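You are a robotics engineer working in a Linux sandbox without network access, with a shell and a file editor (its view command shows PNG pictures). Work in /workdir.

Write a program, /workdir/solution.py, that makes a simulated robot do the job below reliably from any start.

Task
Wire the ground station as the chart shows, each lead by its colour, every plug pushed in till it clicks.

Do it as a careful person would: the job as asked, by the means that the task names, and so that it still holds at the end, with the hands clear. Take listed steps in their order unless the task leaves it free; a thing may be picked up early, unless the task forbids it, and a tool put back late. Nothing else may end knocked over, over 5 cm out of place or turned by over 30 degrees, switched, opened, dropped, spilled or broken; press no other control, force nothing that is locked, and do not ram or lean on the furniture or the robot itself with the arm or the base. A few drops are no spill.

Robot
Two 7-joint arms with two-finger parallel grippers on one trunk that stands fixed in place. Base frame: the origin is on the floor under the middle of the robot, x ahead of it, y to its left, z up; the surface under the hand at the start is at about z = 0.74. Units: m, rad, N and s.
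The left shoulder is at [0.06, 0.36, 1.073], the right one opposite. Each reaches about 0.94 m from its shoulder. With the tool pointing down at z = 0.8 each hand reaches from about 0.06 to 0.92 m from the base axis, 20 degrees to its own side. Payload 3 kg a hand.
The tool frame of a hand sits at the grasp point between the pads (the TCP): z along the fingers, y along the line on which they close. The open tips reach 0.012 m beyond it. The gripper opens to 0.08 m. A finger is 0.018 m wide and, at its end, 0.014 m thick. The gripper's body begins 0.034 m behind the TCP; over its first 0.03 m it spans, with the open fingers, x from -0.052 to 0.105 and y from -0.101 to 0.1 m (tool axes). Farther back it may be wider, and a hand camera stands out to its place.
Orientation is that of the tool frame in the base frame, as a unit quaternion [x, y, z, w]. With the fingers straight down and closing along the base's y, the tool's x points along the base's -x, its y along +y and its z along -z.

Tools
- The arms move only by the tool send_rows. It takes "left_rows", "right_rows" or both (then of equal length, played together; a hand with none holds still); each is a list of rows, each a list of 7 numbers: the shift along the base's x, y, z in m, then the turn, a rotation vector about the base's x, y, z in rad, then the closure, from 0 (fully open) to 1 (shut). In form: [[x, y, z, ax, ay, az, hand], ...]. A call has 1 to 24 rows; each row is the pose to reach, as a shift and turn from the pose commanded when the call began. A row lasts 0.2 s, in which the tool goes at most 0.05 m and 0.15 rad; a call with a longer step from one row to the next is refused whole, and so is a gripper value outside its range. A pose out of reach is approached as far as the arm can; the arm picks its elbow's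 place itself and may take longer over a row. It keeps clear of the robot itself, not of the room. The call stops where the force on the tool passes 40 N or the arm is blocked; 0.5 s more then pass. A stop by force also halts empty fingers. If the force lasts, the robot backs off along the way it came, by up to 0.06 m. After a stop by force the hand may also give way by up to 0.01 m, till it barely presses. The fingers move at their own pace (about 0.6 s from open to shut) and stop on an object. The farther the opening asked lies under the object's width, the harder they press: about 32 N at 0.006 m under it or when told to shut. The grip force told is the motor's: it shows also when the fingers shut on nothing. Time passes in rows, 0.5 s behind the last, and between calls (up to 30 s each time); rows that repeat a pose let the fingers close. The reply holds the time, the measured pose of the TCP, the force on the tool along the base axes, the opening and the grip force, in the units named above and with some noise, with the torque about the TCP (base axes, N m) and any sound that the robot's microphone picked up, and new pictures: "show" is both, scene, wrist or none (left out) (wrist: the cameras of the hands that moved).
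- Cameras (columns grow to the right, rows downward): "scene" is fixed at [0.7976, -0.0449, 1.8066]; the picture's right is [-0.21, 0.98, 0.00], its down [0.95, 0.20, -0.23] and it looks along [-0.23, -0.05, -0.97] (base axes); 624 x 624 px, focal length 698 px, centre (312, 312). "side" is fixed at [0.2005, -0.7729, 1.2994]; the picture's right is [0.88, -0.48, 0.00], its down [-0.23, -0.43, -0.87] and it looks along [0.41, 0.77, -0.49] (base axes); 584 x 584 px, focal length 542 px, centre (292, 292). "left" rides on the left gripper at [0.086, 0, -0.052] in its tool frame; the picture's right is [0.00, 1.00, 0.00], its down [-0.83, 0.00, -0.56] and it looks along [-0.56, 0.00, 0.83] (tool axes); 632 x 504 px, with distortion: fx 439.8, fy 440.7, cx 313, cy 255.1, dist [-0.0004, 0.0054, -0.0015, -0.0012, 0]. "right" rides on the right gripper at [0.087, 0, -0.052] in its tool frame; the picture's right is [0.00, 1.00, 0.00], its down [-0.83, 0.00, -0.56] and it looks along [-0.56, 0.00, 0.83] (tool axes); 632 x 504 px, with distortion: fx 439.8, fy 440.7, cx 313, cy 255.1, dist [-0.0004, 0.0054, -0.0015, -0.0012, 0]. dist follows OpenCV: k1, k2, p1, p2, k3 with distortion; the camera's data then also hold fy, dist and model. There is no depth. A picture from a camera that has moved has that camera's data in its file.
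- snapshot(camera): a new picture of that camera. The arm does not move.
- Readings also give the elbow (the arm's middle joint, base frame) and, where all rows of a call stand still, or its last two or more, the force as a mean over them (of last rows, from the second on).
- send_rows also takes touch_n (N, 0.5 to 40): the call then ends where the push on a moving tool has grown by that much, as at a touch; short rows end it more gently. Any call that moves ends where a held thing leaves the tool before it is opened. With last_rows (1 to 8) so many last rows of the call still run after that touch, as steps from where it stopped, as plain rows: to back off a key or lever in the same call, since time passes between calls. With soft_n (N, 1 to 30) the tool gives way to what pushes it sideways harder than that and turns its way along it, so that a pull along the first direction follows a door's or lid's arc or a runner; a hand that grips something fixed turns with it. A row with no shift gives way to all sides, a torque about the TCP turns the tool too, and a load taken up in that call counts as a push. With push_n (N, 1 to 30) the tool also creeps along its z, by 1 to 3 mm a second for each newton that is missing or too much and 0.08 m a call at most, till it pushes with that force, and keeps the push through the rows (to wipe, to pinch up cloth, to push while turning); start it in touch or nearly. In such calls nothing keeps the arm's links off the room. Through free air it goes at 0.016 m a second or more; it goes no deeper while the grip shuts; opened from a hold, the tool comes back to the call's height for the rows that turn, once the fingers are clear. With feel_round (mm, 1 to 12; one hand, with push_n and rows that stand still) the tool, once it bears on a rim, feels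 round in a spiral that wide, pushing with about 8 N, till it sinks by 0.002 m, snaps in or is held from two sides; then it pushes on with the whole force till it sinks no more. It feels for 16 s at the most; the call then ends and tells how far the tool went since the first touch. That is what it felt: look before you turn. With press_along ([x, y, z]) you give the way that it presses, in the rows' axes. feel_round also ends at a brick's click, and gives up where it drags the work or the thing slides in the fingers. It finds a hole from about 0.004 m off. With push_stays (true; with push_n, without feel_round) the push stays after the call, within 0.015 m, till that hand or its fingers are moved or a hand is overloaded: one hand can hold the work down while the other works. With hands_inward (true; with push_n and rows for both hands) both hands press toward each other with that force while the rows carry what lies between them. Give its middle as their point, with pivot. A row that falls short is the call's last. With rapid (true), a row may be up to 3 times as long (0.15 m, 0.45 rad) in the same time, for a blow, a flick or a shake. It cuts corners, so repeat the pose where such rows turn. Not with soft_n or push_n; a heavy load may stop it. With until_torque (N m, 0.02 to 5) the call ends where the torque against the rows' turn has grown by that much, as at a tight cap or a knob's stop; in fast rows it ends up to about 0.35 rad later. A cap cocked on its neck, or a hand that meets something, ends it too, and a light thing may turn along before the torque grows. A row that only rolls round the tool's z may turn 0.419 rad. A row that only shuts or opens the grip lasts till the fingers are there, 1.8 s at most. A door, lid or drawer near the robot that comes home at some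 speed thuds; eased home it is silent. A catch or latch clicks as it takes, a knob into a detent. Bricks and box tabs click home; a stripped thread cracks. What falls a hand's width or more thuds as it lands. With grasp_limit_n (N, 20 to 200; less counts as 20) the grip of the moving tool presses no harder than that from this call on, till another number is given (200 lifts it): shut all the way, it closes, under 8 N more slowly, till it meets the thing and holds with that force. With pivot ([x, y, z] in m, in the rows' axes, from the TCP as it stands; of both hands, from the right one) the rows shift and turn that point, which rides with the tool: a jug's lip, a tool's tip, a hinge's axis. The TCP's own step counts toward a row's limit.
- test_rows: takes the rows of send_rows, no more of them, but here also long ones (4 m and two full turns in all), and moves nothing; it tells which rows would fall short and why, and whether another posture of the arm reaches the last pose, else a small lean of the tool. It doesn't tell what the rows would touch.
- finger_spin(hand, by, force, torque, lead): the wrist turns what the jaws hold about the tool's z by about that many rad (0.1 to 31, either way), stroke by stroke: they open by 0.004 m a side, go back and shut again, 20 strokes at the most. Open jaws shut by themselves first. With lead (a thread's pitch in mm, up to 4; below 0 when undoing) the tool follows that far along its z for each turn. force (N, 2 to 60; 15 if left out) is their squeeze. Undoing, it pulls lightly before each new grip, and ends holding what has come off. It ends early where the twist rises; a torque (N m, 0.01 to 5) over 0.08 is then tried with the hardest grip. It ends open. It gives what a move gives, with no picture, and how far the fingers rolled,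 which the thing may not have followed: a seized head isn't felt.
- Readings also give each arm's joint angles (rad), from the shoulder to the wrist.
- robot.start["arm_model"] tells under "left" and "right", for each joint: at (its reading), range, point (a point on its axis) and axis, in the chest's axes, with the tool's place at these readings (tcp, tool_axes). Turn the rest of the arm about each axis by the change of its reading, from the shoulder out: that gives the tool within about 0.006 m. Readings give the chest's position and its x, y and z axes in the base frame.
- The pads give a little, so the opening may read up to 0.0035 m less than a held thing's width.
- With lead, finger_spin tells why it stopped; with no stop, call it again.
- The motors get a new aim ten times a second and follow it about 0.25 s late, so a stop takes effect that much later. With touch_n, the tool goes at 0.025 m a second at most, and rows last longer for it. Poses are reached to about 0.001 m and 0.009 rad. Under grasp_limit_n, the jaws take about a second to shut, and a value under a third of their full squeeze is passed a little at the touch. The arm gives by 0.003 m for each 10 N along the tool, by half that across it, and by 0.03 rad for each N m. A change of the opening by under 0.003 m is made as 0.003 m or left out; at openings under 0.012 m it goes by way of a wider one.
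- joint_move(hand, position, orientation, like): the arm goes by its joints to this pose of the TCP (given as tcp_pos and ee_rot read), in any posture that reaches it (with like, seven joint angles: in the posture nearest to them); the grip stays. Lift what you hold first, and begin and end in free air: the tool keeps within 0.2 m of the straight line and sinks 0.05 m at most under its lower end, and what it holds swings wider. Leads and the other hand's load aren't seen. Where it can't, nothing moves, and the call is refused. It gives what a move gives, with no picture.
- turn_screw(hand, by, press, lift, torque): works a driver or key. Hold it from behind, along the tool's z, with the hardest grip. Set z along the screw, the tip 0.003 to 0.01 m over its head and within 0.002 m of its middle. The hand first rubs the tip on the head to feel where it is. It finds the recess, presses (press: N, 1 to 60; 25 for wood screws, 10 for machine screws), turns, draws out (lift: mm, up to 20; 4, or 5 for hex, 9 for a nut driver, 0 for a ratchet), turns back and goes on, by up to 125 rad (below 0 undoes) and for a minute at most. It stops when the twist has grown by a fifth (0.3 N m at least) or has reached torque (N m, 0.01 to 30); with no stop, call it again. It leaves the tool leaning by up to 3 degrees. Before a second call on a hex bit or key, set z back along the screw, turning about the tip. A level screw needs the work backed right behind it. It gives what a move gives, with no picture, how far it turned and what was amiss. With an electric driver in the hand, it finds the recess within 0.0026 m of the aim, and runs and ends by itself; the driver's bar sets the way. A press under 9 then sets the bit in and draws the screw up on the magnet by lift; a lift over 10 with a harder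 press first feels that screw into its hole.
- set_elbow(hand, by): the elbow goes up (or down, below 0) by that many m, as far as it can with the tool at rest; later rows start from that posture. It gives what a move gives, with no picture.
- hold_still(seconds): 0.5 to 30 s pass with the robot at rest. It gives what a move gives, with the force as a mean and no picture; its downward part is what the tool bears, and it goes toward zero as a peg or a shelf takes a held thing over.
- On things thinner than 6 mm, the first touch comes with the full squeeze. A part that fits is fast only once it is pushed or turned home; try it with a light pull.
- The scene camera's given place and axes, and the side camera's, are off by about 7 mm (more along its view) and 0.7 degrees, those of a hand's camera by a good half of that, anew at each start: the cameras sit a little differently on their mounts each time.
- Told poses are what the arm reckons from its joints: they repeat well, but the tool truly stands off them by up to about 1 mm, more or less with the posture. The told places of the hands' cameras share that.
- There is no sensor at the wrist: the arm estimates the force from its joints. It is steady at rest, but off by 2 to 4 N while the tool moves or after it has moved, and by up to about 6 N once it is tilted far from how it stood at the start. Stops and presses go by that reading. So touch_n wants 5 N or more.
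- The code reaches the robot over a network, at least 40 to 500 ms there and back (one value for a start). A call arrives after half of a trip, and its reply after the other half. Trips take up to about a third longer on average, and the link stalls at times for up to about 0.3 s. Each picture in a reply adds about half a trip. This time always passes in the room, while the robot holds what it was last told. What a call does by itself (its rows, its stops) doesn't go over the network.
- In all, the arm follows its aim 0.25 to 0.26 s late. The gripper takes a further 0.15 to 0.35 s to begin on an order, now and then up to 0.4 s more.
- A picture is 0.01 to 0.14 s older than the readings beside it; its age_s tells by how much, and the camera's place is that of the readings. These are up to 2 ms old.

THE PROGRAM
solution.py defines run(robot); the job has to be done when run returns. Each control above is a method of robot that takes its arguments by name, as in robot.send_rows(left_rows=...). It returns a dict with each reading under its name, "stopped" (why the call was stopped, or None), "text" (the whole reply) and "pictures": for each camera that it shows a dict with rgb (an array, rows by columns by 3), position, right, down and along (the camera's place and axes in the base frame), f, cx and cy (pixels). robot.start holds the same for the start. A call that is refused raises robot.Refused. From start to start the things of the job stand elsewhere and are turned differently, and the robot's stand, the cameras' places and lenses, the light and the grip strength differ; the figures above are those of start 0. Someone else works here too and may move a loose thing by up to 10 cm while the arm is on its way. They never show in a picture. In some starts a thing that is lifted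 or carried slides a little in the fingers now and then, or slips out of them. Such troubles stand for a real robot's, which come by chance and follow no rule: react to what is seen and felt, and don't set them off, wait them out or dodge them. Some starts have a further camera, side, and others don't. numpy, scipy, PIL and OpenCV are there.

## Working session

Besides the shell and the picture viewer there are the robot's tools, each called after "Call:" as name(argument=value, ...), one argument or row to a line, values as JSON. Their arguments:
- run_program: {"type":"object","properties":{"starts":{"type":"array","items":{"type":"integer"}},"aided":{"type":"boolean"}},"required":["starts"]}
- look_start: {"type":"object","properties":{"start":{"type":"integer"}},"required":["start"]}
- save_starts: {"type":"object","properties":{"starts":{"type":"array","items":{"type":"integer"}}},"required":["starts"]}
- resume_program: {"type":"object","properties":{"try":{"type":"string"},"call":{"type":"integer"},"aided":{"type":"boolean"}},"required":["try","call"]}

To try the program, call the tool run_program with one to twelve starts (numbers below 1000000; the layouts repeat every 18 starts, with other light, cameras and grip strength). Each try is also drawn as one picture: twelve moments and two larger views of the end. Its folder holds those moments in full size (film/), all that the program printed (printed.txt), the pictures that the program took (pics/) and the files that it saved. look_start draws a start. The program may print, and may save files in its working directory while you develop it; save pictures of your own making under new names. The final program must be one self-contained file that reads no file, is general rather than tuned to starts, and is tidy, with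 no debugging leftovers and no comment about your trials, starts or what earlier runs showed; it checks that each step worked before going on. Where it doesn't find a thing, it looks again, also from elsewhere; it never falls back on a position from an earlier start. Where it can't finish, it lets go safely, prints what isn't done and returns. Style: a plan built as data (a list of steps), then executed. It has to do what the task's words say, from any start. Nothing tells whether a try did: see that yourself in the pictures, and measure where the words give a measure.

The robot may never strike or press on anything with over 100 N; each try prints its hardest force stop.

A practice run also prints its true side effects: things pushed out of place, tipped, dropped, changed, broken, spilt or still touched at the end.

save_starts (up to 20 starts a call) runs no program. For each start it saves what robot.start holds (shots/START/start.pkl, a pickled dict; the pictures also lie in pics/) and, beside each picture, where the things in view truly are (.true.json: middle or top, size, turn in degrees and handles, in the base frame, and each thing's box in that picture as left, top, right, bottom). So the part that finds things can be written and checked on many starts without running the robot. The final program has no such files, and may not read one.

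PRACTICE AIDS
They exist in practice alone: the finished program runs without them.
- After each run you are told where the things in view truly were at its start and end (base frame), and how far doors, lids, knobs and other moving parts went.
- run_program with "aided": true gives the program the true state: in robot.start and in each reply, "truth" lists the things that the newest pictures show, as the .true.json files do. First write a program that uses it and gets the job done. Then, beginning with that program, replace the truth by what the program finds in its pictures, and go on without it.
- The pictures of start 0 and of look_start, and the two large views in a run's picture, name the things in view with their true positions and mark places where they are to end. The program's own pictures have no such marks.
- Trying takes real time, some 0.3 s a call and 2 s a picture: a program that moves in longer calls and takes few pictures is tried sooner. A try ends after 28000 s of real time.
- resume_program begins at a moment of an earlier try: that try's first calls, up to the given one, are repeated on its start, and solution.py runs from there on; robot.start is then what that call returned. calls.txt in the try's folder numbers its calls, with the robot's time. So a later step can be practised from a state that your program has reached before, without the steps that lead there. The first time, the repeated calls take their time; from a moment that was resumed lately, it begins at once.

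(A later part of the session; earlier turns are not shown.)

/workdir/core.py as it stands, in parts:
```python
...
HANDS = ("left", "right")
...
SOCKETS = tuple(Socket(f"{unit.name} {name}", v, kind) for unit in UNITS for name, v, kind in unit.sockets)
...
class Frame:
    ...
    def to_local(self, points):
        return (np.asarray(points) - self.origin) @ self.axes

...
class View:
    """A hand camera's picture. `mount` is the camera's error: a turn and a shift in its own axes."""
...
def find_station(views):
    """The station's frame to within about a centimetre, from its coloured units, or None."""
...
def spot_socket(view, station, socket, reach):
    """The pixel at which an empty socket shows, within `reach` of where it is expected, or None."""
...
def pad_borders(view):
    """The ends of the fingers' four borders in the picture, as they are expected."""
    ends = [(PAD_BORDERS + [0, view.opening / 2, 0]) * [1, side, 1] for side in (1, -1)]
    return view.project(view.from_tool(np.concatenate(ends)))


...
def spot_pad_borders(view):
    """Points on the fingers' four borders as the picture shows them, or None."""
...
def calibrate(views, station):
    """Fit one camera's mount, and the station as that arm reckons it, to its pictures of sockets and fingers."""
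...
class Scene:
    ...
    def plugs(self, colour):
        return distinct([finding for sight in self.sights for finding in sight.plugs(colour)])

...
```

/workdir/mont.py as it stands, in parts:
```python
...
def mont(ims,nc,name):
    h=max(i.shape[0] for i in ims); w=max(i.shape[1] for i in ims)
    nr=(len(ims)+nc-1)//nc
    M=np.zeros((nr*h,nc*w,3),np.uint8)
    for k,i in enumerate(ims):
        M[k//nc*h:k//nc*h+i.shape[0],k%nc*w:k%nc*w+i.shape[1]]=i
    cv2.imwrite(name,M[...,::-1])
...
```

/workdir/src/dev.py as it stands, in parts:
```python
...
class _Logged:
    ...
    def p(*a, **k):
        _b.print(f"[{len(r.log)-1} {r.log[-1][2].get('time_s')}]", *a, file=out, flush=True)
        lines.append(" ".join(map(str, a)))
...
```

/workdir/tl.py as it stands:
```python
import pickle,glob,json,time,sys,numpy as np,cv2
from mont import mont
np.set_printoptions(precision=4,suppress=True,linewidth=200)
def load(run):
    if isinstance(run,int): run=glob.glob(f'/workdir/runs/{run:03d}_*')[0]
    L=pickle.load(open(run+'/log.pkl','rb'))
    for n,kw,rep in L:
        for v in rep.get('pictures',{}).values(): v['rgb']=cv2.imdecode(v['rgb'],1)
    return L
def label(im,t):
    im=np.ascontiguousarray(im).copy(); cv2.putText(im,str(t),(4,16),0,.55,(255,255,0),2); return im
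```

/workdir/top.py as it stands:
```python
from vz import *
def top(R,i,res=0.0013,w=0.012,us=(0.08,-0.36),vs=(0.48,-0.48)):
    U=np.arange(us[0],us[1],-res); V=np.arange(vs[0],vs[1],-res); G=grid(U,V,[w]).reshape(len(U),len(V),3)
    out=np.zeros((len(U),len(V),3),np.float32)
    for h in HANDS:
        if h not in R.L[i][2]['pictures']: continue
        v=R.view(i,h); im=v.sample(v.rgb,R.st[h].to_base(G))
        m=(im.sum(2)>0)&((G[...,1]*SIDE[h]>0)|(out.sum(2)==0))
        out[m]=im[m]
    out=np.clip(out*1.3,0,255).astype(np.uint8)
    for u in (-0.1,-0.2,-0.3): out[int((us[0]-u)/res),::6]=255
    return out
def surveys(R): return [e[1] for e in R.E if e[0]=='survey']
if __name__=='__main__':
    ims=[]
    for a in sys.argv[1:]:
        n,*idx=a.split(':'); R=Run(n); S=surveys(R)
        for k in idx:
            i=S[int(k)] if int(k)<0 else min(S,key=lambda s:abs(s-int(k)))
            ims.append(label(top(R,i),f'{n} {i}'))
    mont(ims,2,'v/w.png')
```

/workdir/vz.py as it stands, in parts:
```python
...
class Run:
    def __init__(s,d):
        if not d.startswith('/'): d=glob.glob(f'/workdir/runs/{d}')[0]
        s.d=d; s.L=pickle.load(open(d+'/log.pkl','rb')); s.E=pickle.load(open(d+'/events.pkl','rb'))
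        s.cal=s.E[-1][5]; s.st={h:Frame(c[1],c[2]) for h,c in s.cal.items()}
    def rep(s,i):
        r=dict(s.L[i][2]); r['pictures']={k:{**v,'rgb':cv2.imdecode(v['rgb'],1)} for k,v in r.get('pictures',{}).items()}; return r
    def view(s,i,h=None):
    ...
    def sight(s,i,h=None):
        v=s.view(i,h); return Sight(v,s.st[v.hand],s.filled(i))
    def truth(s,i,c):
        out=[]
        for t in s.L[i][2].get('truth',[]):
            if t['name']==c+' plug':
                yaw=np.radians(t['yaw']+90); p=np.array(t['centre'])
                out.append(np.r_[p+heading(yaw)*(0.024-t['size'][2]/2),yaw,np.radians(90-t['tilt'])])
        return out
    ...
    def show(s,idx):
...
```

Call:
run_program(
  starts=[1,2,3,4,5,6,7,8],
  aided=true,
)

```text
start 1: the program ran to its end; ended at 674 s after 222 calls; force stops 0; side effects: none; picture: runs/008_start1/film.png
truly, at the start (base frame, m): yellow lead middle [0.461, 0.284, 0.743]; yellow plug middle [0.605, 0.278, 0.746], turned -110.0 degrees; yellow plug middle [0.562, 0.198, 0.746], turned -106.0 degrees; green lead middle [0.482, -0.21, 0.743]; green plug middle [0.615, -0.179, 0.746], turned -96.0 degrees; green plug middle [0.606, -0.269, 0.746], turned -96.0 degrees; white lead middle [0.396, -0.023, 0.744]; white plug middle [0.532, -0.002, 0.747], turned -99.0 degrees; white plug middle [0.519, -0.087, 0.746], turned -104.0 degrees; red lead middle [0.436, 0.339, 0.744]; red plug middle [0.553, 0.408, 0.746], turned -78.0 degrees; red plug middle [0.572, 0.32, 0.747], turned -78.0 degrees; blue lead middle [0.476, -0.034, 0.743]; blue plug middle [0.59, 0.041, 0.746], turned -76.0 degrees; blue plug middle [0.612, -0.047, 0.746], turned -76.0 degrees; wiring chart middle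 [0.904, 0.11, 0.873], turned -86.0 degrees
truly, at the end (base frame, m): yellow lead middle [0.5, 0.298, 0.76]; yellow plug middle [0.628, 0.319, 0.782], turned -90.0 degrees; yellow plug middle [0.628, 0.247, 0.782], turned -90.0 degrees; green lead middle [0.502, 0.111, 0.761]; green plug middle [0.625, 0.195, 0.783], turned -90.0 degrees; green plug middle [0.626, 0.023, 0.783], turned -90.0 degrees; white lead middle [0.511, 0.022, 0.759]; white plug middle [0.628, 0.143, 0.782], turned -90.0 degrees; white plug middle [0.628, -0.102, 0.782], turned -90.0 degrees; red lead middle [0.519, 0.222, 0.764]; red plug middle [0.625, 0.371, 0.782], turned -89.0 degrees; red plug middle [0.626, 0.075, 0.782], turned -90.0 degrees; blue lead middle [0.5, -0.083, 0.761]; blue plug middle [0.626, -0.029, 0.782], turned -90.0 degrees; blue plug middle [0.626, -0.154, 0.782], turned -90.0 degrees
real 677s cpu 40s; All plugs are in. | robot 674.4

start 2: the program ran to its end; ended at 1790 s after 553 calls; force stops 0; side effects: none; picture: runs/008_start2/film.png
truly, at the start (base frame, m): yellow lead middle [0.352, 0.229, 0.743]; yellow plug middle [0.492, 0.191, 0.746], turned -125.0 degrees; yellow plug middle [0.419, 0.108, 0.747], turned -129.0 degrees; green lead middle [0.335, -0.267, 0.743]; green plug middle [0.433, -0.172, 0.746], turned -65.0 degrees; green plug middle [0.471, -0.254, 0.746], turned -65.0 degrees; white lead middle [0.429, -0.119, 0.745]; white plug middle [0.561, -0.083, 0.746], turned -95.0 degrees; white plug middle [0.553, -0.173, 0.746], turned -95.0 degrees; red lead middle [0.409, 0.359, 0.743]; red plug middle [0.542, 0.327, 0.746], turned -123.0 degrees; red plug middle [0.493, 0.251, 0.746], turned -123.0 degrees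; blue lead middle [0.424, 0.096, 0.743]; blue plug middle [0.56, 0.088, 0.746], turned -114.0 degrees; blue plug middle [0.525, 0.005, 0.746], turned -113.0 degrees; wiring chart middle [0.828, 0.027, 0.873], turned -84.0 degrees
truly, at the end (base frame, m): yellow lead middle [0.452, 0.182, 0.76]; yellow plug middle [0.577, 0.219, 0.782], turned -90.0 degrees; yellow plug middle [0.578, 0.147, 0.782], turned -90.0 degrees; green lead middle [0.509, -0.062, 0.775]; green plug middle [0.574, 0.093, 0.782], turned -86.0 degrees; green plug middle [0.575, -0.077, 0.781], turned -158.0 degrees; white lead middle [0.462, -0.089, 0.758]; white plug middle [0.577, 0.043, 0.782], turned -89.0 degrees; white plug middle [0.578, -0.202, 0.782], turned -90.0 degrees; red lead middle [0.469, 0.129, 0.763]; red plug middle [0.576, 0.271, 0.782], turned -89.0 degrees; red plug middle [0.575, -0.024, 0.782], turned -93.0 degrees; blue lead middle [0.489, -0.12, 0.767]; blue plug middle [0.575, -0.129, 0.783], turned -90.0 degrees; blue plug middle [0.576, -0.253, 0.782], turned -93.0 degrees
real 2382s cpu 154s; All plugs are in. | robot 1790.5

start 3: the program ran to its end; ended at 553 s after 188 calls; force stops 0; side effects: none; picture: runs/008_start3/film.png
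truly, at the start (base frame, m): yellow lead middle [0.47, 0.215, 0.743]; yellow plug middle [0.604, 0.18, 0.746], turned -123.0 degrees; yellow plug middle [0.554, 0.105, 0.746], turned -123.0 degrees; green lead middle [0.555, -0.385, 0.743]; green plug middle [0.629, -0.271, 0.746], turned -52.0 degrees; green plug middle [0.685, -0.342, 0.746], turned -52.0 degrees; white lead middle [0.549, -0.158, 0.743]; white plug middle [0.681, -0.115, 0.746], turned -91.0 degrees; white plug middle [0.679, -0.205, 0.746], turned -91.0 degrees; red lead middle [0.536, 0.359, 0.743]; red plug middle [0.673, 0.369, 0.746], turned -105.0 degrees; red plug middle [0.649, 0.282, 0.746], turned -105.0 degrees; blue lead middle [0.542, -0.019, 0.743]; blue plug middle [0.668, 0.035, 0.746], turned -86.0 degrees; blue plug middle [0.674, -0.055, 0.746], turned -86.0 degrees
truly, at the end (base frame, m): yellow lead middle [0.6, 0.173, 0.759]; yellow plug middle [0.728, 0.219, 0.782], turned -90.0 degrees; yellow plug middle [0.728, 0.147, 0.782], turned -90.0 degrees; green lead middle [0.602, 0.011, 0.76]; green plug middle [0.726, 0.095, 0.782], turned -90.0 degrees; green plug middle [0.726, -0.077, 0.782], turned -90.0 degrees; white lead middle [0.614, -0.096, 0.76]; white plug middle [0.728, 0.043, 0.782], turned -90.0 degrees; white plug middle [0.728, -0.202, 0.782], turned -90.0 degrees; red lead middle [0.619, 0.123, 0.765]; red plug middle [0.726, 0.271, 0.782], turned -90.0 degrees; red plug middle [0.726, -0.025, 0.782], turned -90.0 degrees; blue lead middle [0.608, -0.157, 0.762]; blue plug middle [0.725, -0.129, 0.782], turned -89.0 degrees; blue plug middle [0.726, -0.254, 0.782], turned -91.0 degrees
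real 611s cpu 32s; All plugs are in. | robot 552.7

start 4: the program ran to its end; ended at 680 s after 224 calls; force stops 0; side effects: none; picture: runs/008_start4/film.png
truly, at the start (base frame, m): yellow lead middle [0.385, 0.31, 0.743]; yellow plug middle [0.522, 0.287, 0.746], turned -118.0 degrees; yellow plug middle [0.479, 0.208, 0.746], turned -118.0 degrees; green lead middle [0.396, -0.172, 0.743]; green plug middle [0.526, -0.13, 0.746], turned -91.0 degrees; green plug middle [0.524, -0.22, 0.746], turned -91.0 degrees; white lead middle [0.331, 0.021, 0.743]; white plug middle [0.465, 0.013, 0.746], turned -106.0 degrees; white plug middle [0.442, -0.063, 0.746], turned -114.0 degrees; red lead middle [0.482, 0.439, 0.743]; red plug middle [0.58, 0.535, 0.746], turned -65.0 degrees; red plug middle [0.618, 0.454, 0.746], turned -65.0 degrees; blue lead middle [0.424, 0.1, 0.743]; blue plug middle [0.551, 0.152, 0.746], turned -86.0 degrees; blue plug middle [0.555, 0.062, 0.746], turned -93.0 degrees
truly, at the end (base frame, m): yellow lead middle [0.45, 0.295, 0.758]; yellow plug middle [0.578, 0.319, 0.782], turned -90.0 degrees; yellow plug middle [0.578, 0.247, 0.782], turned -90.0 degrees; green lead middle [0.463, 0.075, 0.76]; green plug middle [0.576, 0.195, 0.782], turned -90.0 degrees; green plug middle [0.576, 0.023, 0.782], turned -90.0 degrees; white lead middle [0.46, 0.02, 0.761]; white plug middle [0.578, 0.143, 0.782], turned -90.0 degrees; white plug middle [0.578, -0.102, 0.782], turned -90.0 degrees; red lead middle [0.469, 0.22, 0.764]; red plug middle [0.576, 0.371, 0.782], turned -90.0 degrees; red plug middle [0.576, 0.075, 0.782], turned -90.0 degrees; blue lead middle [0.452, -0.075, 0.76]; blue plug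 middle [0.576, -0.029, 0.782], turned -90.0 degrees; blue plug middle [0.575, -0.154, 0.783], turned -91.0 degrees
real 684s cpu 39s; All plugs are in. | robot 680.0

start 5: the program ran to its end; ended at 848 s after 246 calls; force stops 0; side effects: none; picture: runs/008_start5/film.png
truly, at the start (base frame, m): yellow lead middle [0.594, 0.242, 0.746]; yellow plug middle [0.718, 0.173, 0.746], turned -143.0 degrees; yellow plug middle [0.635, 0.109, 0.747], turned -133.0 degrees; green lead middle [0.44, -0.338, 0.742]; green plug middle [0.545, -0.251, 0.746], turned -70.0 degrees; green plug middle [0.576, -0.336, 0.746], turned -70.0 degrees; white lead middle [0.522, -0.13, 0.743]; white plug middle [0.655, -0.091, 0.746], turned -93.0 degrees; white plug middle [0.651, -0.181, 0.746], turned -93.0 degrees; red lead middle [0.554, 0.269, 0.743]; red plug middle [0.648, 0.368, 0.746], turned -63.0 degrees; red plug middle [0.69, 0.288, 0.746], turned -64.0 degrees; blue lead middle [0.573, 0.111, 0.743]; blue plug middle [0.705, 0.103, 0.746], turned -123.0 degrees; blue plug middle [0.676, 0.016, 0.746], turned -116.0 degrees
truly, at the end (base frame, m): yellow lead middle [0.67, 0.091, 0.778]; yellow plug middle [0.728, 0.218, 0.782], turned -88.0 degrees; yellow plug middle [0.728, 0.147, 0.782], turned -89.0 degrees; green lead middle [0.625, -0.034, 0.76]; green plug middle [0.726, 0.095, 0.782], turned -89.0 degrees; green plug middle [0.726, -0.077, 0.782], turned -90.0 degrees; white lead middle [0.615, -0.09, 0.757]; white plug middle [0.728, 0.043, 0.782], turned -90.0 degrees; white plug middle [0.728, -0.202, 0.782], turned -90.0 degrees; red lead middle [0.62, 0.123, 0.763]; red plug middle [0.726, 0.271, 0.782], turned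 -90.0 degrees; red plug middle [0.725, -0.025, 0.783], turned -91.0 degrees; blue lead middle [0.651, -0.109, 0.768]; blue plug middle [0.725, -0.128, 0.782], turned -94.0 degrees; blue plug middle [0.723, -0.252, 0.782], turned -94.0 degrees
real 945s cpu 44s; All plugs are in. | robot 847.3

start 6: the program ran to its end; ended at 22 s after 8 calls; force stops 0; side effects: none; picture: runs/008_start6/film.png
truly, at the start (base frame, m): yellow lead middle [0.459, 0.184, 0.743]; yellow plug middle [0.593, 0.147, 0.746], turned -124.0 degrees; yellow plug middle [0.542, 0.073, 0.746], turned -124.0 degrees; green lead middle [0.559, -0.442, 0.743]; green plug middle [0.686, -0.39, 0.746], turned -87.0 degrees; green plug middle [0.691, -0.48, 0.746], turned -87.0 degrees; white lead middle [0.432, -0.232, 0.743]; white plug middle [0.565, -0.193, 0.746], turned -92.0 degrees; white plug middle [0.561, -0.282, 0.746], turned -92.0 degrees; red lead middle [0.475, 0.343, 0.743]; red plug middle [0.607, 0.309, 0.746], turned -124.0 degrees; red plug middle [0.557, 0.234, 0.746], turned -124.0 degrees; blue lead middle [0.385, -0.075, 0.743]; blue plug middle [0.505, -0.009, 0.746], turned -81.0 degrees; blue plug middle [0.52, -0.098, 0.746], turned -81.0 degrees; wiring chart middle [0.867, 0.067, 0.873], turned -87.0 degrees
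truly, at the end (base frame, m): yellow lead middle [0.459, 0.184, 0.743]; yellow plug middle [0.593, 0.147, 0.746], turned -124.0 degrees; yellow plug middle [0.542, 0.073, 0.746], turned -124.0 degrees; green lead middle [0.559, -0.442, 0.743]; green plug middle [0.686, -0.39, 0.746], turned -87.0 degrees; green plug middle [0.691, -0.48, 0.746], turned -87.0 degrees; white lead middle [0.432, -0.232, 0.743]; white plug middle [0.565, -0.193, 0.746], turned -92.0 degrees; white plug middle [0.561, -0.282, 0.746], turned -92.0 degrees; red lead middle [0.475, 0.343, 0.743]; red plug middle [0.607, 0.309, 0.746], turned -124.0 degrees; red plug middle [0.557, 0.234, 0.746], turned -124.0 degrees; blue lead middle [0.385, -0.075, 0.743]; blue plug middle [0.505, -0.009, 0.746], turned -81.0 degrees; blue plug middle [0.52, -0.098, 0.746], turned -81.0 degrees
real 24s cpu 4s; Not wired: RECEIVER DC IN, RECEIVER OUT, RECORDER IN, RECORDER DC IN, RECORDER OUT, POWER 12 V, POWER 5 V, POWER 9 V, MONITOR IN, MONITOR DC IN | robot 21.7

start 7: the program ran to its end; ended at 575 s after 186 calls; force stops 0; side effects: none; picture: runs/008_start7/film.png
truly, at the start (base frame, m): yellow lead middle [0.387, 0.191, 0.743]; yellow plug middle [0.496, 0.277, 0.746], turned -70.0 degrees; yellow plug middle [0.526, 0.193, 0.746], turned -70.0 degrees; green lead middle [0.433, -0.196, 0.744]; green plug middle [0.524, -0.101, 0.747], turned -68.0 degrees; green plug middle [0.577, -0.186, 0.746], turned -70.0 degrees; white lead middle [0.419, -0.089, 0.743]; white plug middle [0.553, -0.053, 0.746], turned -94.0 degrees; white plug middle [0.547, -0.145, 0.746], turned -94.0 degrees; red lead middle [0.446, 0.394, 0.743]; red plug middle [0.581, 0.414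, 0.746], turned -101.0 degrees; red plug middle [0.565, 0.326, 0.746], turned -101.0 degrees; blue lead middle [0.457, 0.112, 0.743]; blue plug middle [0.602, 0.133, 0.746], turned -121.0 degrees; blue plug middle [0.556, 0.056, 0.746], turned -121.0 degrees
truly, at the end (base frame, m): yellow lead middle [0.5, 0.222, 0.759]; yellow plug middle [0.628, 0.269, 0.782], turned -90.0 degrees; yellow plug middle [0.628, 0.197, 0.782], turned -90.0 degrees; green lead middle [0.543, 0.003, 0.771]; green plug middle [0.625, 0.144, 0.782], turned -88.0 degrees; green plug middle [0.625, -0.027, 0.782], turned -90.0 degrees; white lead middle [0.53, -0.055, 0.767]; white plug middle [0.628, 0.093, 0.782], turned -90.0 degrees; white plug middle [0.628, -0.152, 0.782], turned -90.0 degrees; red lead middle [0.519, 0.172, 0.766]; red plug middle [0.626, 0.321, 0.782], turned -90.0 degrees; red plug middle [0.626, 0.025, 0.782], turned -90.0 degrees; blue lead middle [0.506, -0.136, 0.764]; blue plug middle [0.626, -0.079, 0.783], turned -90.0 degrees; blue plug middle [0.626, -0.204, 0.782], turned -90.0 degrees
real 659s cpu 32s; All plugs are in. | robot 574.7

start 8: the program ran to its end; ended at 867 s after 265 calls; force stops 0; side effects: none; picture: runs/008_start8/film.png
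truly, at the start (base frame, m): yellow lead middle [0.524, 0.1, 0.743]; yellow plug middle [0.627, 0.193, 0.746], turned -67.0 degrees; yellow plug middle [0.663, 0.111, 0.746], turned -67.0 degrees; green lead middle [0.365, -0.206, 0.741]; green plug middle [0.502, -0.206, 0.746], turned -109.0 degrees; green plug middle [0.472, -0.291, 0.746], turned -109.0 degrees; white lead middle [0.463, -0.205, 0.743]; white plug middle [0.601, -0.194, 0.746], turned -104.0 degrees; white plug middle [0.579, -0.281, 0.746], turned -104.0 degrees; red lead middle [0.511, 0.36, 0.743]; red plug middle [0.645, 0.333, 0.746], turned -120.0 degrees; red plug middle [0.6, 0.256, 0.746], turned -120.0 degrees; blue lead middle [0.49, -0.055, 0.743]; blue plug middle [0.584, 0.045, 0.746], turned -62.0 degrees; blue plug middle [0.626, -0.035, 0.746], turned -62.0 degrees
truly, at the end (base frame, m): yellow lead middle [0.545, 0.114, 0.751]; yellow plug middle [0.678, 0.169, 0.782], turned -90.0 degrees; yellow plug middle [0.663, 0.111, 0.746], turned -66.0 degrees; green lead middle [0.577, -0.089, 0.764]; green plug middle [0.676, 0.045, 0.782], turned -89.0 degrees; green plug middle [0.676, -0.127, 0.782], turned -90.0 degrees; white lead middle [0.565, -0.141, 0.759]; white plug middle [0.678, -0.007, 0.782], turned -90.0 degrees; white plug middle [0.678, -0.252, 0.782], turned -90.0 degrees; red lead middle [0.57, 0.073, 0.763]; red plug middle [0.676, 0.221, 0.782], turned -90.0 degrees; red plug middle [0.676, -0.075, 0.782], turned -90.0 degrees; blue lead middle [0.565, -0.202, 0.762]; blue plug middle [0.676, -0.179, 0.783], turned -90.0 degrees; blue plug middle [0.676, -0.304, 0.782], turned -90.0 degrees
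real 999s cpu 133s; Not wired: RECORDER IN | robot 866.6
```

```bash
cd /workdir && python3 tr.py 008_start[134567] | cut -c1-170; python3 tr.py 008_start8 | head -24 | cut -c1-170
```

```text
== 008_start1
    7 DRAW_BACK #9blue
    9 choose_grip -> (G(3 R [-34 -156 18 -4° 11°] off7 shift))
    13 < r row2 touch None
    13 take -> None
    17 choose_grip -> (G(5 R [-81 -168 12 14° 3°] off56 shift))
    22 free_spot -> [-155 -322 12 0° 3°]
    27 DRAW_BACK #1yellow
    29 choose_grip -> (G(3 L [-38 170 19 -2° 11°] off2 shift))
    33 < l row3 touch None
    33 take -> None
    37 choose_grip -> (G(5 L [-48 173 16 -2° 11°] off12 shift))
    42 free_spot -> [-111 149 16 -2° 11°]
    47 DRAW_BACK #3green
    49 choose_grip -> (G(3 R [-36 -286 18 -5° 11°] off12 shift))
    53 < r row2 touch None
    53 take -> None
    57 choose_grip -> (G(5 R [-95 -281 12 -1° 3°] off72 shift))
    62 free_spot -> [-171 -277 12 -1° 3°]
  ok: d6g 4w 8w 7b
    119 WIRE #9blue
    121 choose_grip -> (G(0 R [-123 -322 14 -30° 3°] off2 D))
    127 held [-0 0 0 -0 0] 0.111
    129 < r row4 sank None
    130 held [-0 0 0 0 -1] 0.111
    135 push_home -> True
  ok: 0r 5r 1y 2y 3g 6g
  INSPECT 0:0.4 1:1. 2:0.9 5:1. 6:1.1 7:1. 3:1. 4:0.3 8:-0.2 9:0.1
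    222 All plugs are in.
== 008_start3
  ok: d7b d6g d0r 4w 8w 9b 7b 1y 2y 3g
    139 WIRE #6green
    141 choose_grip -> (G(0 R [-132 -306 17 -74° 3°] off2 D))
    148 held [-1. -0 -0 0 -0] 0.106
    150 F R [-1.2, 10.4, -8]
    151 held [-1 -0 -0 1. -7] 0.108
    156 push_home -> True
  ok: 5r 0r
  INSPECT 0:0.5 1:2.1 2:0.3 5:1.8 6:1.7 7:1.8 3:1.2 4:1. 8:0.4 9:0.6
    188 All plugs are in.
== 008_start4
  ok: d6g
    19 DRAW_BACK #9blue
    21 choose_grip -> (G(2 L [-35 -46 19 -3° 11°] off2 shift))
    25 < l row2 touch None
    25 take -> None
    29 choose_grip -> (G(5 L [-89 -43 13 1° 3°] off56 shift))
    34 free_spot -> [-155 -141 13 5° 3°]
    39 DRAW_BACK #7blue
    41 choose_grip -> (G(2 L [-39 43 19 4° 11°] off2 shift))
    45 < l row3 touch None
    45 take -> None
    49 choose_grip -> (G(4 L [-49 43 16 4° 11°] off12 shift))
    54 free_spot -> [-112 -24 16 -0° 11°]
  ok: d5rt d0r 1y 2y 3g 6g 4wc 8w 9b 7b 5r 0r
  INSPECT 0:0.7 1:0.8 2:1. 5:-0.1 6:0.2 7:0.7 3:1.5 4:1.1 8:0.2 9:0.7
    224 All plugs are in.
== 008_start5
    7 DRAW_BACK #1yellow
    9 choose_grip -> (G(6 L [-111 280 13 -43° 3°] off144 shift))
    13 < l row6 touch None
    14 take -> None
    18 choose_grip -> (G(6 L [-81 232 13 -33° 3°] off88 shift))
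    23 free_spot -> [-177 354 13 -33° 3°]
  ok: d9b d7bt d5rs d0r 2y 1y 4w 8w 3g 6g 9b
    171 WIRE #7blue
    173 choose_grip -> (G(3 R [-87 85 15 3° 3°] off2 D crowded side))
    177 < r row2 touch None
    177 take -> None
    181 choose_grip -> (G(5 R [-91 95 19 32° 11°] off2 D crowded))
    185 < r row4 touch None
    185 take -> None
    189 choose_grip -> (G(6 L [-172 37 13 63° 3°] off104 shift side))
    194 free_spot -> [-221 69 13 63° 3°]
    195 < l row10 touch None
    198 < l row11 touch None
    200 shift -> False
    202 choose_grip -> (G(3 R [-116 78 19 12° 11°] off2 D crowded))
    209 held [-0 -0 0 -0 -1] 0.104
    213 push_home -> True
  ok: 5r 0r
  INSPECT 0:0.3 1:1.8 2:0.4 5:1.1 6:0.2 7:0.3 3:0.4 4:0.4 8:-0.3 9:6.(q0.063)
    246 All plugs are in.
== 008_start6
    7 Step calibrate_cameras failed: the sockets weren't seen well enough
    8 Not wired: RECEIVER DC IN, RECEIVER OUT, RECORDER IN, RECORDER DC IN, RECORDER OUT, POWER 12 V, POWER 5 V, POWER 9 V, MONITOR IN, MONITOR DC IN
== 008_start7
  ok: d6g d7b d0r 4w 8w 3gc 6g 9b
    111 WIRE #7blue
    113 choose_grip -> (G(2 R [-172 135 17 77° 3°] off2 D))
    120 held [-0 -0 0 0 -1] 0.116
    122 F R [-14.4, -3.4, 2]
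    123 held [-0 -0. 0 0 -2] 0.118
    128 push_home -> True
  ok: 1y 2y 5r 0r
  INSPECT 0:0.5 1:2.1 2:0.8 5:0.6 6:0.4 7:1.2 3:0.6 4:0.5 8:0.4 9:0.8
    186 All plugs are in.
== 008_start8
  ok: d9b d7b
    31 DRAW_BACK #2yellow
    32 choose_grip -> (G(3 L [-35 148 19 5° 11°] off7 shift))
    33 look_closely -> None
    34 choose_grip -> (G(3 L [-35 148 19 4° 11°] off7 shift))
    35 look_closely -> None
    36 choose_grip -> (G(3 L [-35 148 19 5° 11°] off7 shift))
    37 look_closely -> None
    37 Step draw_back failed: the yellow plug couldn't be drawn back
  ok: d0r
    50 DRAW_BACK #2yellow
    51 choose_grip -> (G(3 L [-35 148 19 4° 11°] off7 shift))
    52 look_closely -> None
    53 choose_grip -> (G(3 L [-35 147 19 5° 11°] off7 shift))
    54 look_closely -> None
    55 choose_grip -> (G(3 L [-36 148 19 5° 11°] off7 shift))
    56 look_closely -> None
    56 Step draw_back failed: the yellow plug couldn't be drawn back
  ok: 3g 6g 4w 8w 9b 7b
    139 WIRE #2yellow
    140 choose_grip -> (G(1 L [-35 148 19 5° 11°] off7 D))
    141 look_closely -> None
    142 choose_grip -> (G(1 L [-35 148 19 5° 11°] off7 D))
```

```bash
cd /workdir && python3 top.py 008_start5:8:80:130:150:172:215
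```

```text
(no output)
```

View /workdir/v/w.png

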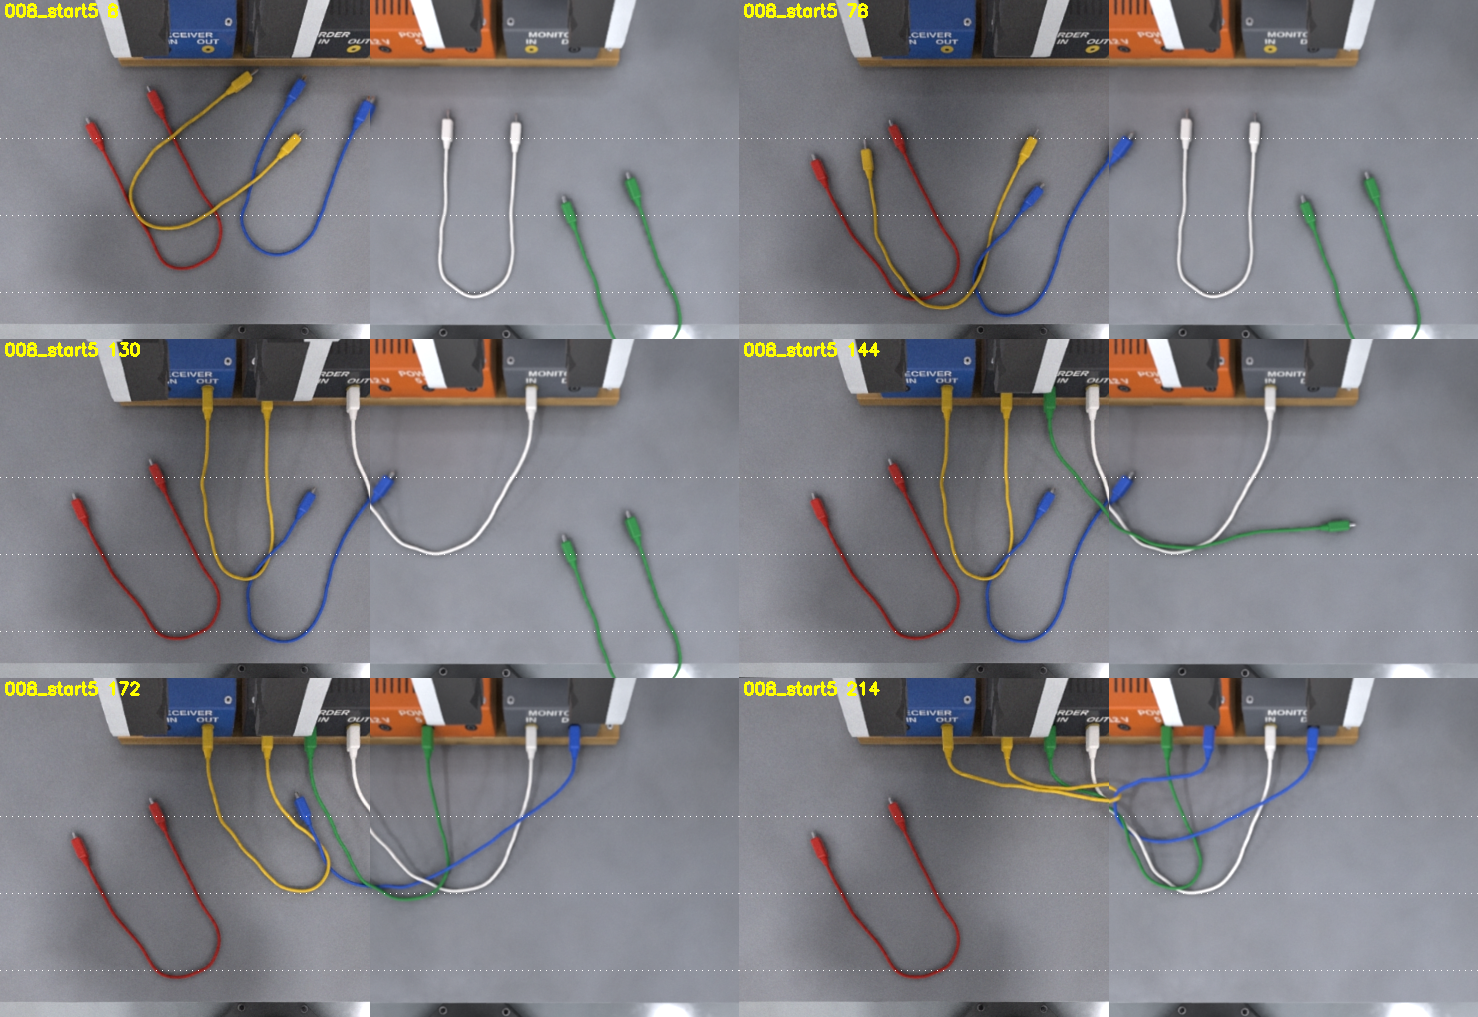

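```bash
cd /workdir && python3 - <<'EOF'
from vz import *
for n,idx in (('008_start1',(11,13,33,53)),('008_start4',(25,45))):
    R=Run(n)
    for i in idx:
        nm,kw,r=R.L[i]; h=[h for h in HANDS if h+'_rows' in kw][0]
        print(n,i,h,(R.st[h].to_local(r[h+'_tcp_pos'])*1000).round(1),r[h+'_force'],r[h+'_moment'],r[h+'_width'],len(kw[h+'_rows']),(r['stopped'] or '')[:30], R.L[i-1][2][h+'_force'],(R.st[h].to_local(R.L[i-1][2][h+'_tcp_pos'])*1000).round(1))
EOF
python3 tr.py 008_start2 | grep -v "held\|free_spot" | cut -c1-110 | head -70;  python3 top.py 008_start2:8:70:95:130:260:-1
```

```text
008_start1 11 right [ -34.2 -156.4   27.3] [-0.1, 0.7, 0.6] [-0.12, -0.07, -0.09] 0.0 7  [0.4, 0.2, 0.7] [ -34.9 -156.7   79.7]
008_start1 13 right [ -34.2 -156.2   26. ] [-0.5, -0.2, 1.4] [0.06, -0.07, 0.01] 0.029 6 stopped in row 2 (right hand): [-0.1, 0.8, 0.6] [ -34.2 -156.4   27.3]
008_start1 33 left [-39.  170.6  24.6] [-1.2, -0.2, 1.2] [-0.06, -0.23, 0.3] 0.029 6 stopped in row 3 (left hand):  [-0.5, 0.0, 1.2] [-38.4 170.4  27.8]
008_start1 53 right [ -37.5 -286.8   25.4] [-0.9, 0.3, 0.9] [-0.03, -0.28, 0.01] 0.024 6 stopped in row 2 (right hand): [-0.7, 0.4, -0.2] [ -37.4 -287.    27. ]
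008_start4 25 left [-35.9 -46.2  25.5] [-1.1, -1.2, 0.8] [0.06, 0.13, 0.04] 0.0239 6 stopped in row 2 (left hand):  [0.2, -1.5, -0.7] [-35.9 -46.   27.8]
008_start4 45 left [-39.8  43.7  25.1] [-1.6, -0.1, 1.2] [-0.03, -0.05, 0.07] 0.0239 6 stopped in row 3 (left hand):  [-1.5, -1.5, 0.8] [-40.   43.9  27.4]
== 008_start2
    7 DRAW_BACK #7blue
    9 choose_grip -> (G(4 R [-39 85 18 -6° 11°] off12 shift))
    13 < r row5 touch None
    13 take -> None
    17 choose_grip -> (G(5 L [-87 105 13 -24° 3°] off64 shift))
    27 DRAW_BACK #4white
    29 choose_grip -> (G(3 R [-37 -90 18 -5° 11°] off7 shift))
    33 < r row2 touch None
    33 take -> None
    37 choose_grip -> (G(5 R [-86 -84 13 -10° 3°] off56 shift))
    47 DRAW_BACK #8white
    49 choose_grip -> (G(2 R [-40 -180 18 -5° 11°] off2 shift))
    53 < r row3 touch None
    53 take -> None
    57 choose_grip -> (G(4 R [-50 -179 15 -5° 11°] off12 shift))
  ok: d0r 3gc 6g
    107 WIRE #9blue
    109 choose_grip -> (G(1 R [-73 2 18 -28° 11°] off7 D))
    118 < r row4 sank None
    124 push_home -> True
    124 WIRE #7blue
    126 choose_grip -> (G(0 R [-150 148 14 71° 3°] off2 D))
    135 < r row4 sank None
    141 push_home -> True
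  ok: 1y
    154 WIRE #2yellow
    156 choose_grip -> (G(4 L [-101 -25 16 36° 11°] off12 D crowded side))
    161 < l row3 touch None
    161 take -> None
    165 choose_grip -> (G(5 R [-173 -20 13 -45° 3°] off112 shift))
    175 choose_grip -> (G(5 L [-115 -35 15 3° 3°] off7 D crowded side))
    176 look_closely -> None
    177 choose_grip -> (G(6 L [-115 -35 15 21° 3°] off7 D crowded side))
    178 look_closely -> None
    179 choose_grip -> (G(5 R [-116 -35 14 3° 3°] off7 D crowded side))
    180 look_closely -> None
    181 choose_grip -> (G(5 L [-115 -35 15 3° 3°] off7 D crowded side))
    182 look_closely -> None
    182 Step wire failed: the yellow plug didn't go into RECORDER IN
    182 WIRE #4white
    184 choose_grip -> (G(4 R [-98 -82 14 13° 3°] off7 D crowded side))
    189 take -> None
    193 choose_grip -> (G(5 R [-178 -134 13 57° 3°] off104 shift))
    197 < r row6 touch None
    198 take -> None
    202 choose_grip -> (G(3 L [-110 -58 18 44° 3°] off2 D crowded side))
    206 < l row2 touch None
    206 take -> None
    208 < l row9 touch None
    210 < l row2 touch None
    212 < None pop
    213 < None thud, thud
    214 choose_grip -> (G(2 R [-183 -70 14 122° 3°] off12 D crowded))
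    225 push_home -> True
  ok: 8wc
    238 WIRE #5red
    240 choose_grip -> (G(0 L [-99 243 15 -33° 3°] off2 D))
    249 < l row4 sank None
    252 < l row4 sank None
    258 push_home -> True
  ok: 0r
  INSPECT 0:0.5 1:0.1 2:3.1F(q0.038) 5:2.3 6:0.(q0.0) 7:0.6 3:6.2(q0.062) 4:-0.1 8:1.3 9:-1.2
    276 DRAW_BACK #2yellow
    278 choose_grip -> (G(6 L [-131 0 13 -52° 3°] off96 shift))
    284 < l row7 touch None
    285 < l row6 touch None
    287 < l row8 touch None
    289 shift -> False
    291 choose_grip -> (G(5 R [-97 -50 17 -24° 3°] off2 shift))
```

View /workdir/v/w.png

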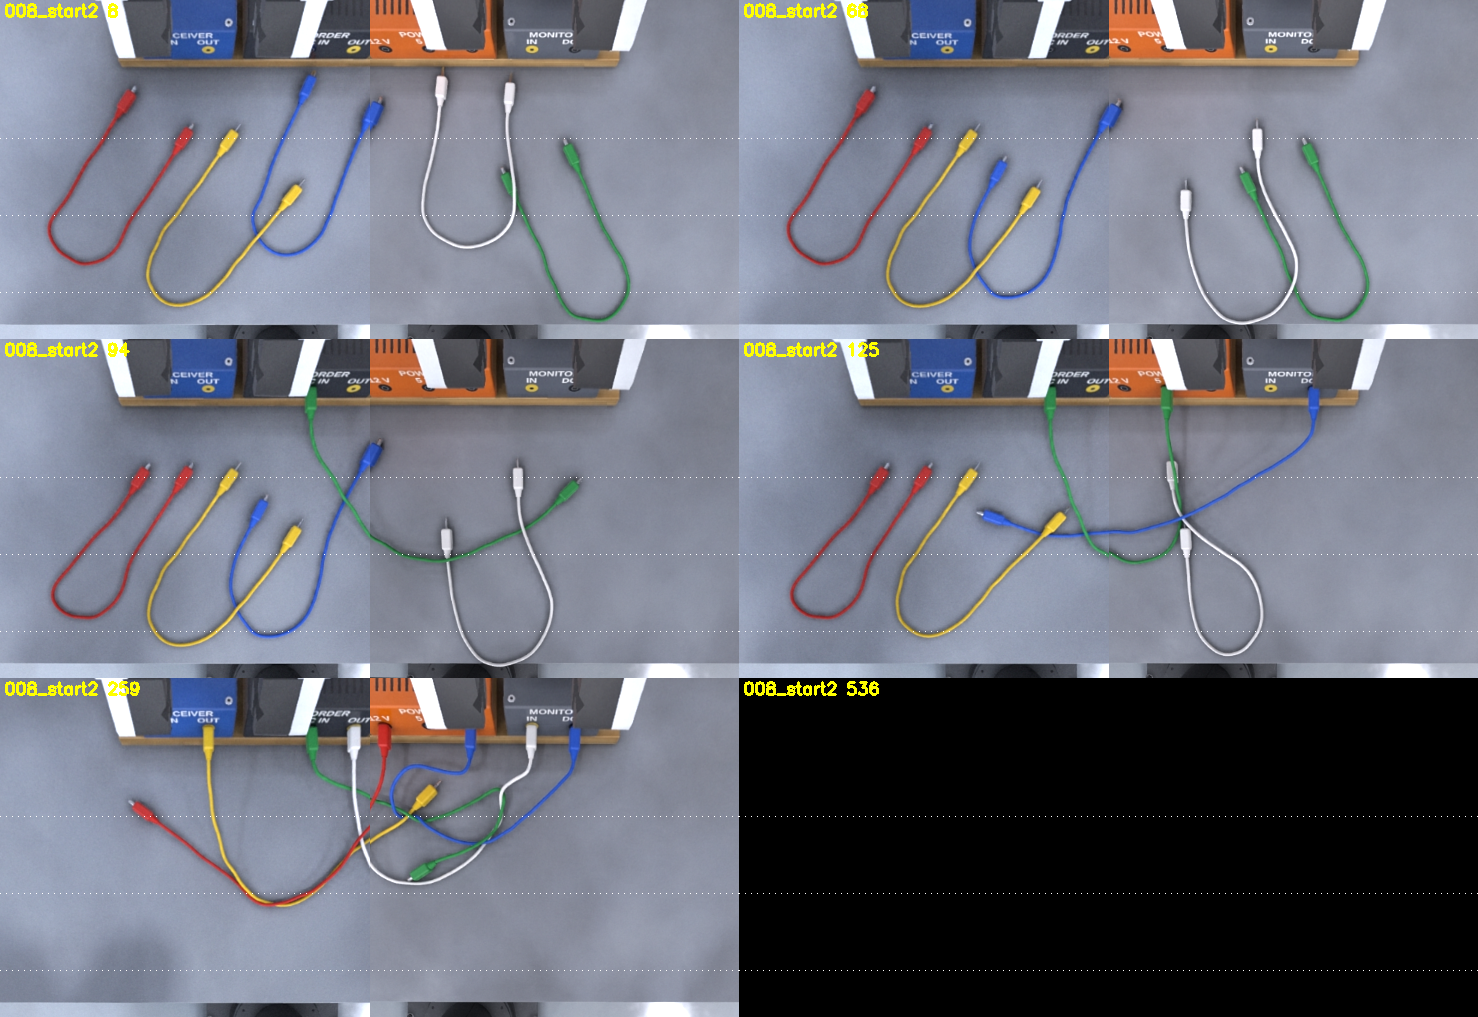

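```bash
cd /workdir && python3 - <<'EOF'
from vz import *
R=Run('008_start8')
S=R.sight(33); v=S.view
print([ (np.round(R.st['left'].to_local(p[:3])*1000,1),round(np.degrees(p[3])),round(s,2)) for p,s in S.plugs('yellow')], [(R.st['left'].to_local(t[:3])*1000).round(1) for t in R.truth(33,'yellow')])
im=v.rgb.copy(); im[S.hidden]=im[S.hidden]//2+np.array([60,0,60],np.uint8); im[S.masks['yellow']&~S.hidden]=(0,255,255)
ims=[label(im[::-1,::-1].copy(),'s8 33')]
d=glob.glob('/workdir/runs/008_start6')[0]; L=pickle.load(open(d+'/log.pkl','rb'))
def rep(i):
    r=dict(L[i][2]); r['pictures']={k:{**v,'rgb':cv2.imdecode(v['rgb'],1)} for k,v in r.get('pictures',{}).items()}; return r
st=find_station([View(rep(1),h,np.zeros(6)) for h in HANDS]); print(st)
for h in HANDS:
    views=[View(rep(i),h,np.zeros(6)) for i in range(2,8)]
    print(h,[spot_pad_borders(v) is not None for v in views],[[i for i,s in enumerate(SOCKETS) if spot_socket(v,st,s,0.016) is not None] for v in views], calibrate(views[:4],st) is not None, calibrate(views,st) is not None)
    ims.append(label(views[3].rgb[::-1,::-1].copy(),'s6 '+h))
mont([cv2.resize(i,None,fx=0.8,fy=0.8,interpolation=cv2.INTER_AREA) for i in ims],3,'v/w.png')
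EOF
```

```text
[] [array([-65.2, 233.2,   5.8]), array([-29.3, 151.2,   5.8])]
Frame(origin=array([ 0.6444, -0.0376,  0.74  ]), yaw=np.float64(0.0))
left [False, False, False, False, False, False] [[0, 1, 2, 3, 4, 5], [1, 2, 3, 4, 5, 6], [0, 1, 2, 3], [0, 1, 2, 3], [1, 2, 3, 4, 5], [0, 1, 2]] False False
right [True, True, True, True, True, True] [[4, 5, 6, 7, 8, 9], [2, 3, 4, 5, 6, 7, 8], [6, 7, 8, 9], [6, 7, 8, 9], [7, 8, 9], [4, 5, 6, 7, 8]] True True
```

View /workdir/v/w.png

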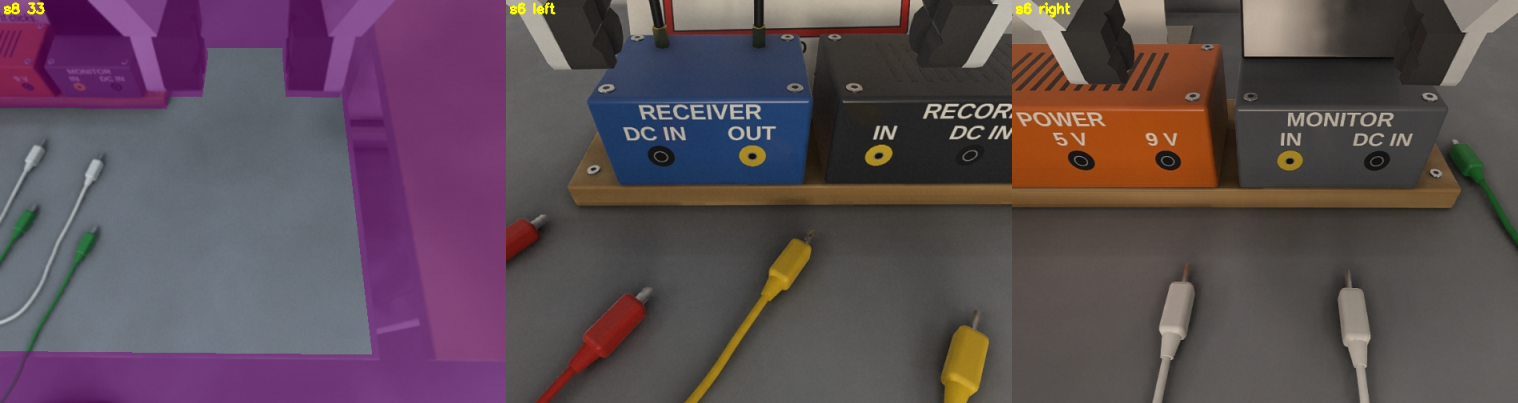

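```bash
cd /workdir && python3 - <<'EOF'
from vz import *
R=Run('008_start8')
S=R.sight(33,'left'); v=S.view
print([ (np.round(R.st['left'].to_local(p[:3])*1000,1),round(np.degrees(p[3])),round(s,2)) for p,s in S.plugs('yellow')]); R.show([33])
im=v.rgb.copy(); im[S.hidden]=im[S.hidden]//2+np.array([60,0,60],np.uint8); im[S.masks['yellow']&~S.hidden]=(0,255,255)
ims=[label(im[::-1,::-1].copy(),'s8 33')]
d=glob.glob('/workdir/runs/008_start6')[0]; L=pickle.load(open(d+'/log.pkl','rb'))
def rep(i):
    r=dict(L[i][2]); r['pictures']={k:{**v,'rgb':cv2.imdecode(v['rgb'],1)} for k,v in r.get('pictures',{}).items()}; return r
v=View(rep(5),'left',np.zeros(6)); print(v.opening, pad_borders(v).round(), v.focal, v.centre)
im=v.rgb.copy()
for e in pad_borders(v): cv2.line(im,*[tuple(np.round(p).astype(int).tolist()) for p in e],(255,0,0),1)
ims.append(im[::-1,::-1].copy())
mont(ims,2,'v/w.png')
EOF
```

```text
[(array([-64.2, 234.3,   6.1]), 25, np.float64(0.98))]
33 send_rows {'show': 'wrist', 'left_rows': 10, 'right_rows': 10} 88.6  
     left [-52.2 141.1  85. ] [22.8  3. ] last row [ 0.1129 -0.0688 -0.275   0.0871 -0.4304  0.3901  0.7   ] F [0.5, 0.3, 0.8] w 0.0235 q [0.545, 0.595, -0.119, 1.915, 0.049, 0.6, 0.805]
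     right [-270.  -458.6  359.9] [  0.2 -10. ] last row [-0.1049 -0.2489  0.     -0.0001 -0.2094  0.0014  0.7   ] F [1.3, 0.3, 0.0] w 0.0235 q [0.246, -0.485, -0.518, 2.388, -0.271, 1.367, -0.126]
0.0799 [[[569. 448.]
  [542. 396.]]

 [[565. 464.]
  [543. 502.]]

 [[ 54. 448.]
  [ 81. 396.]]

 [[ 58. 464.]
  [ 80. 502.]]] [439.8 440.7] [312.5 254.6]
```

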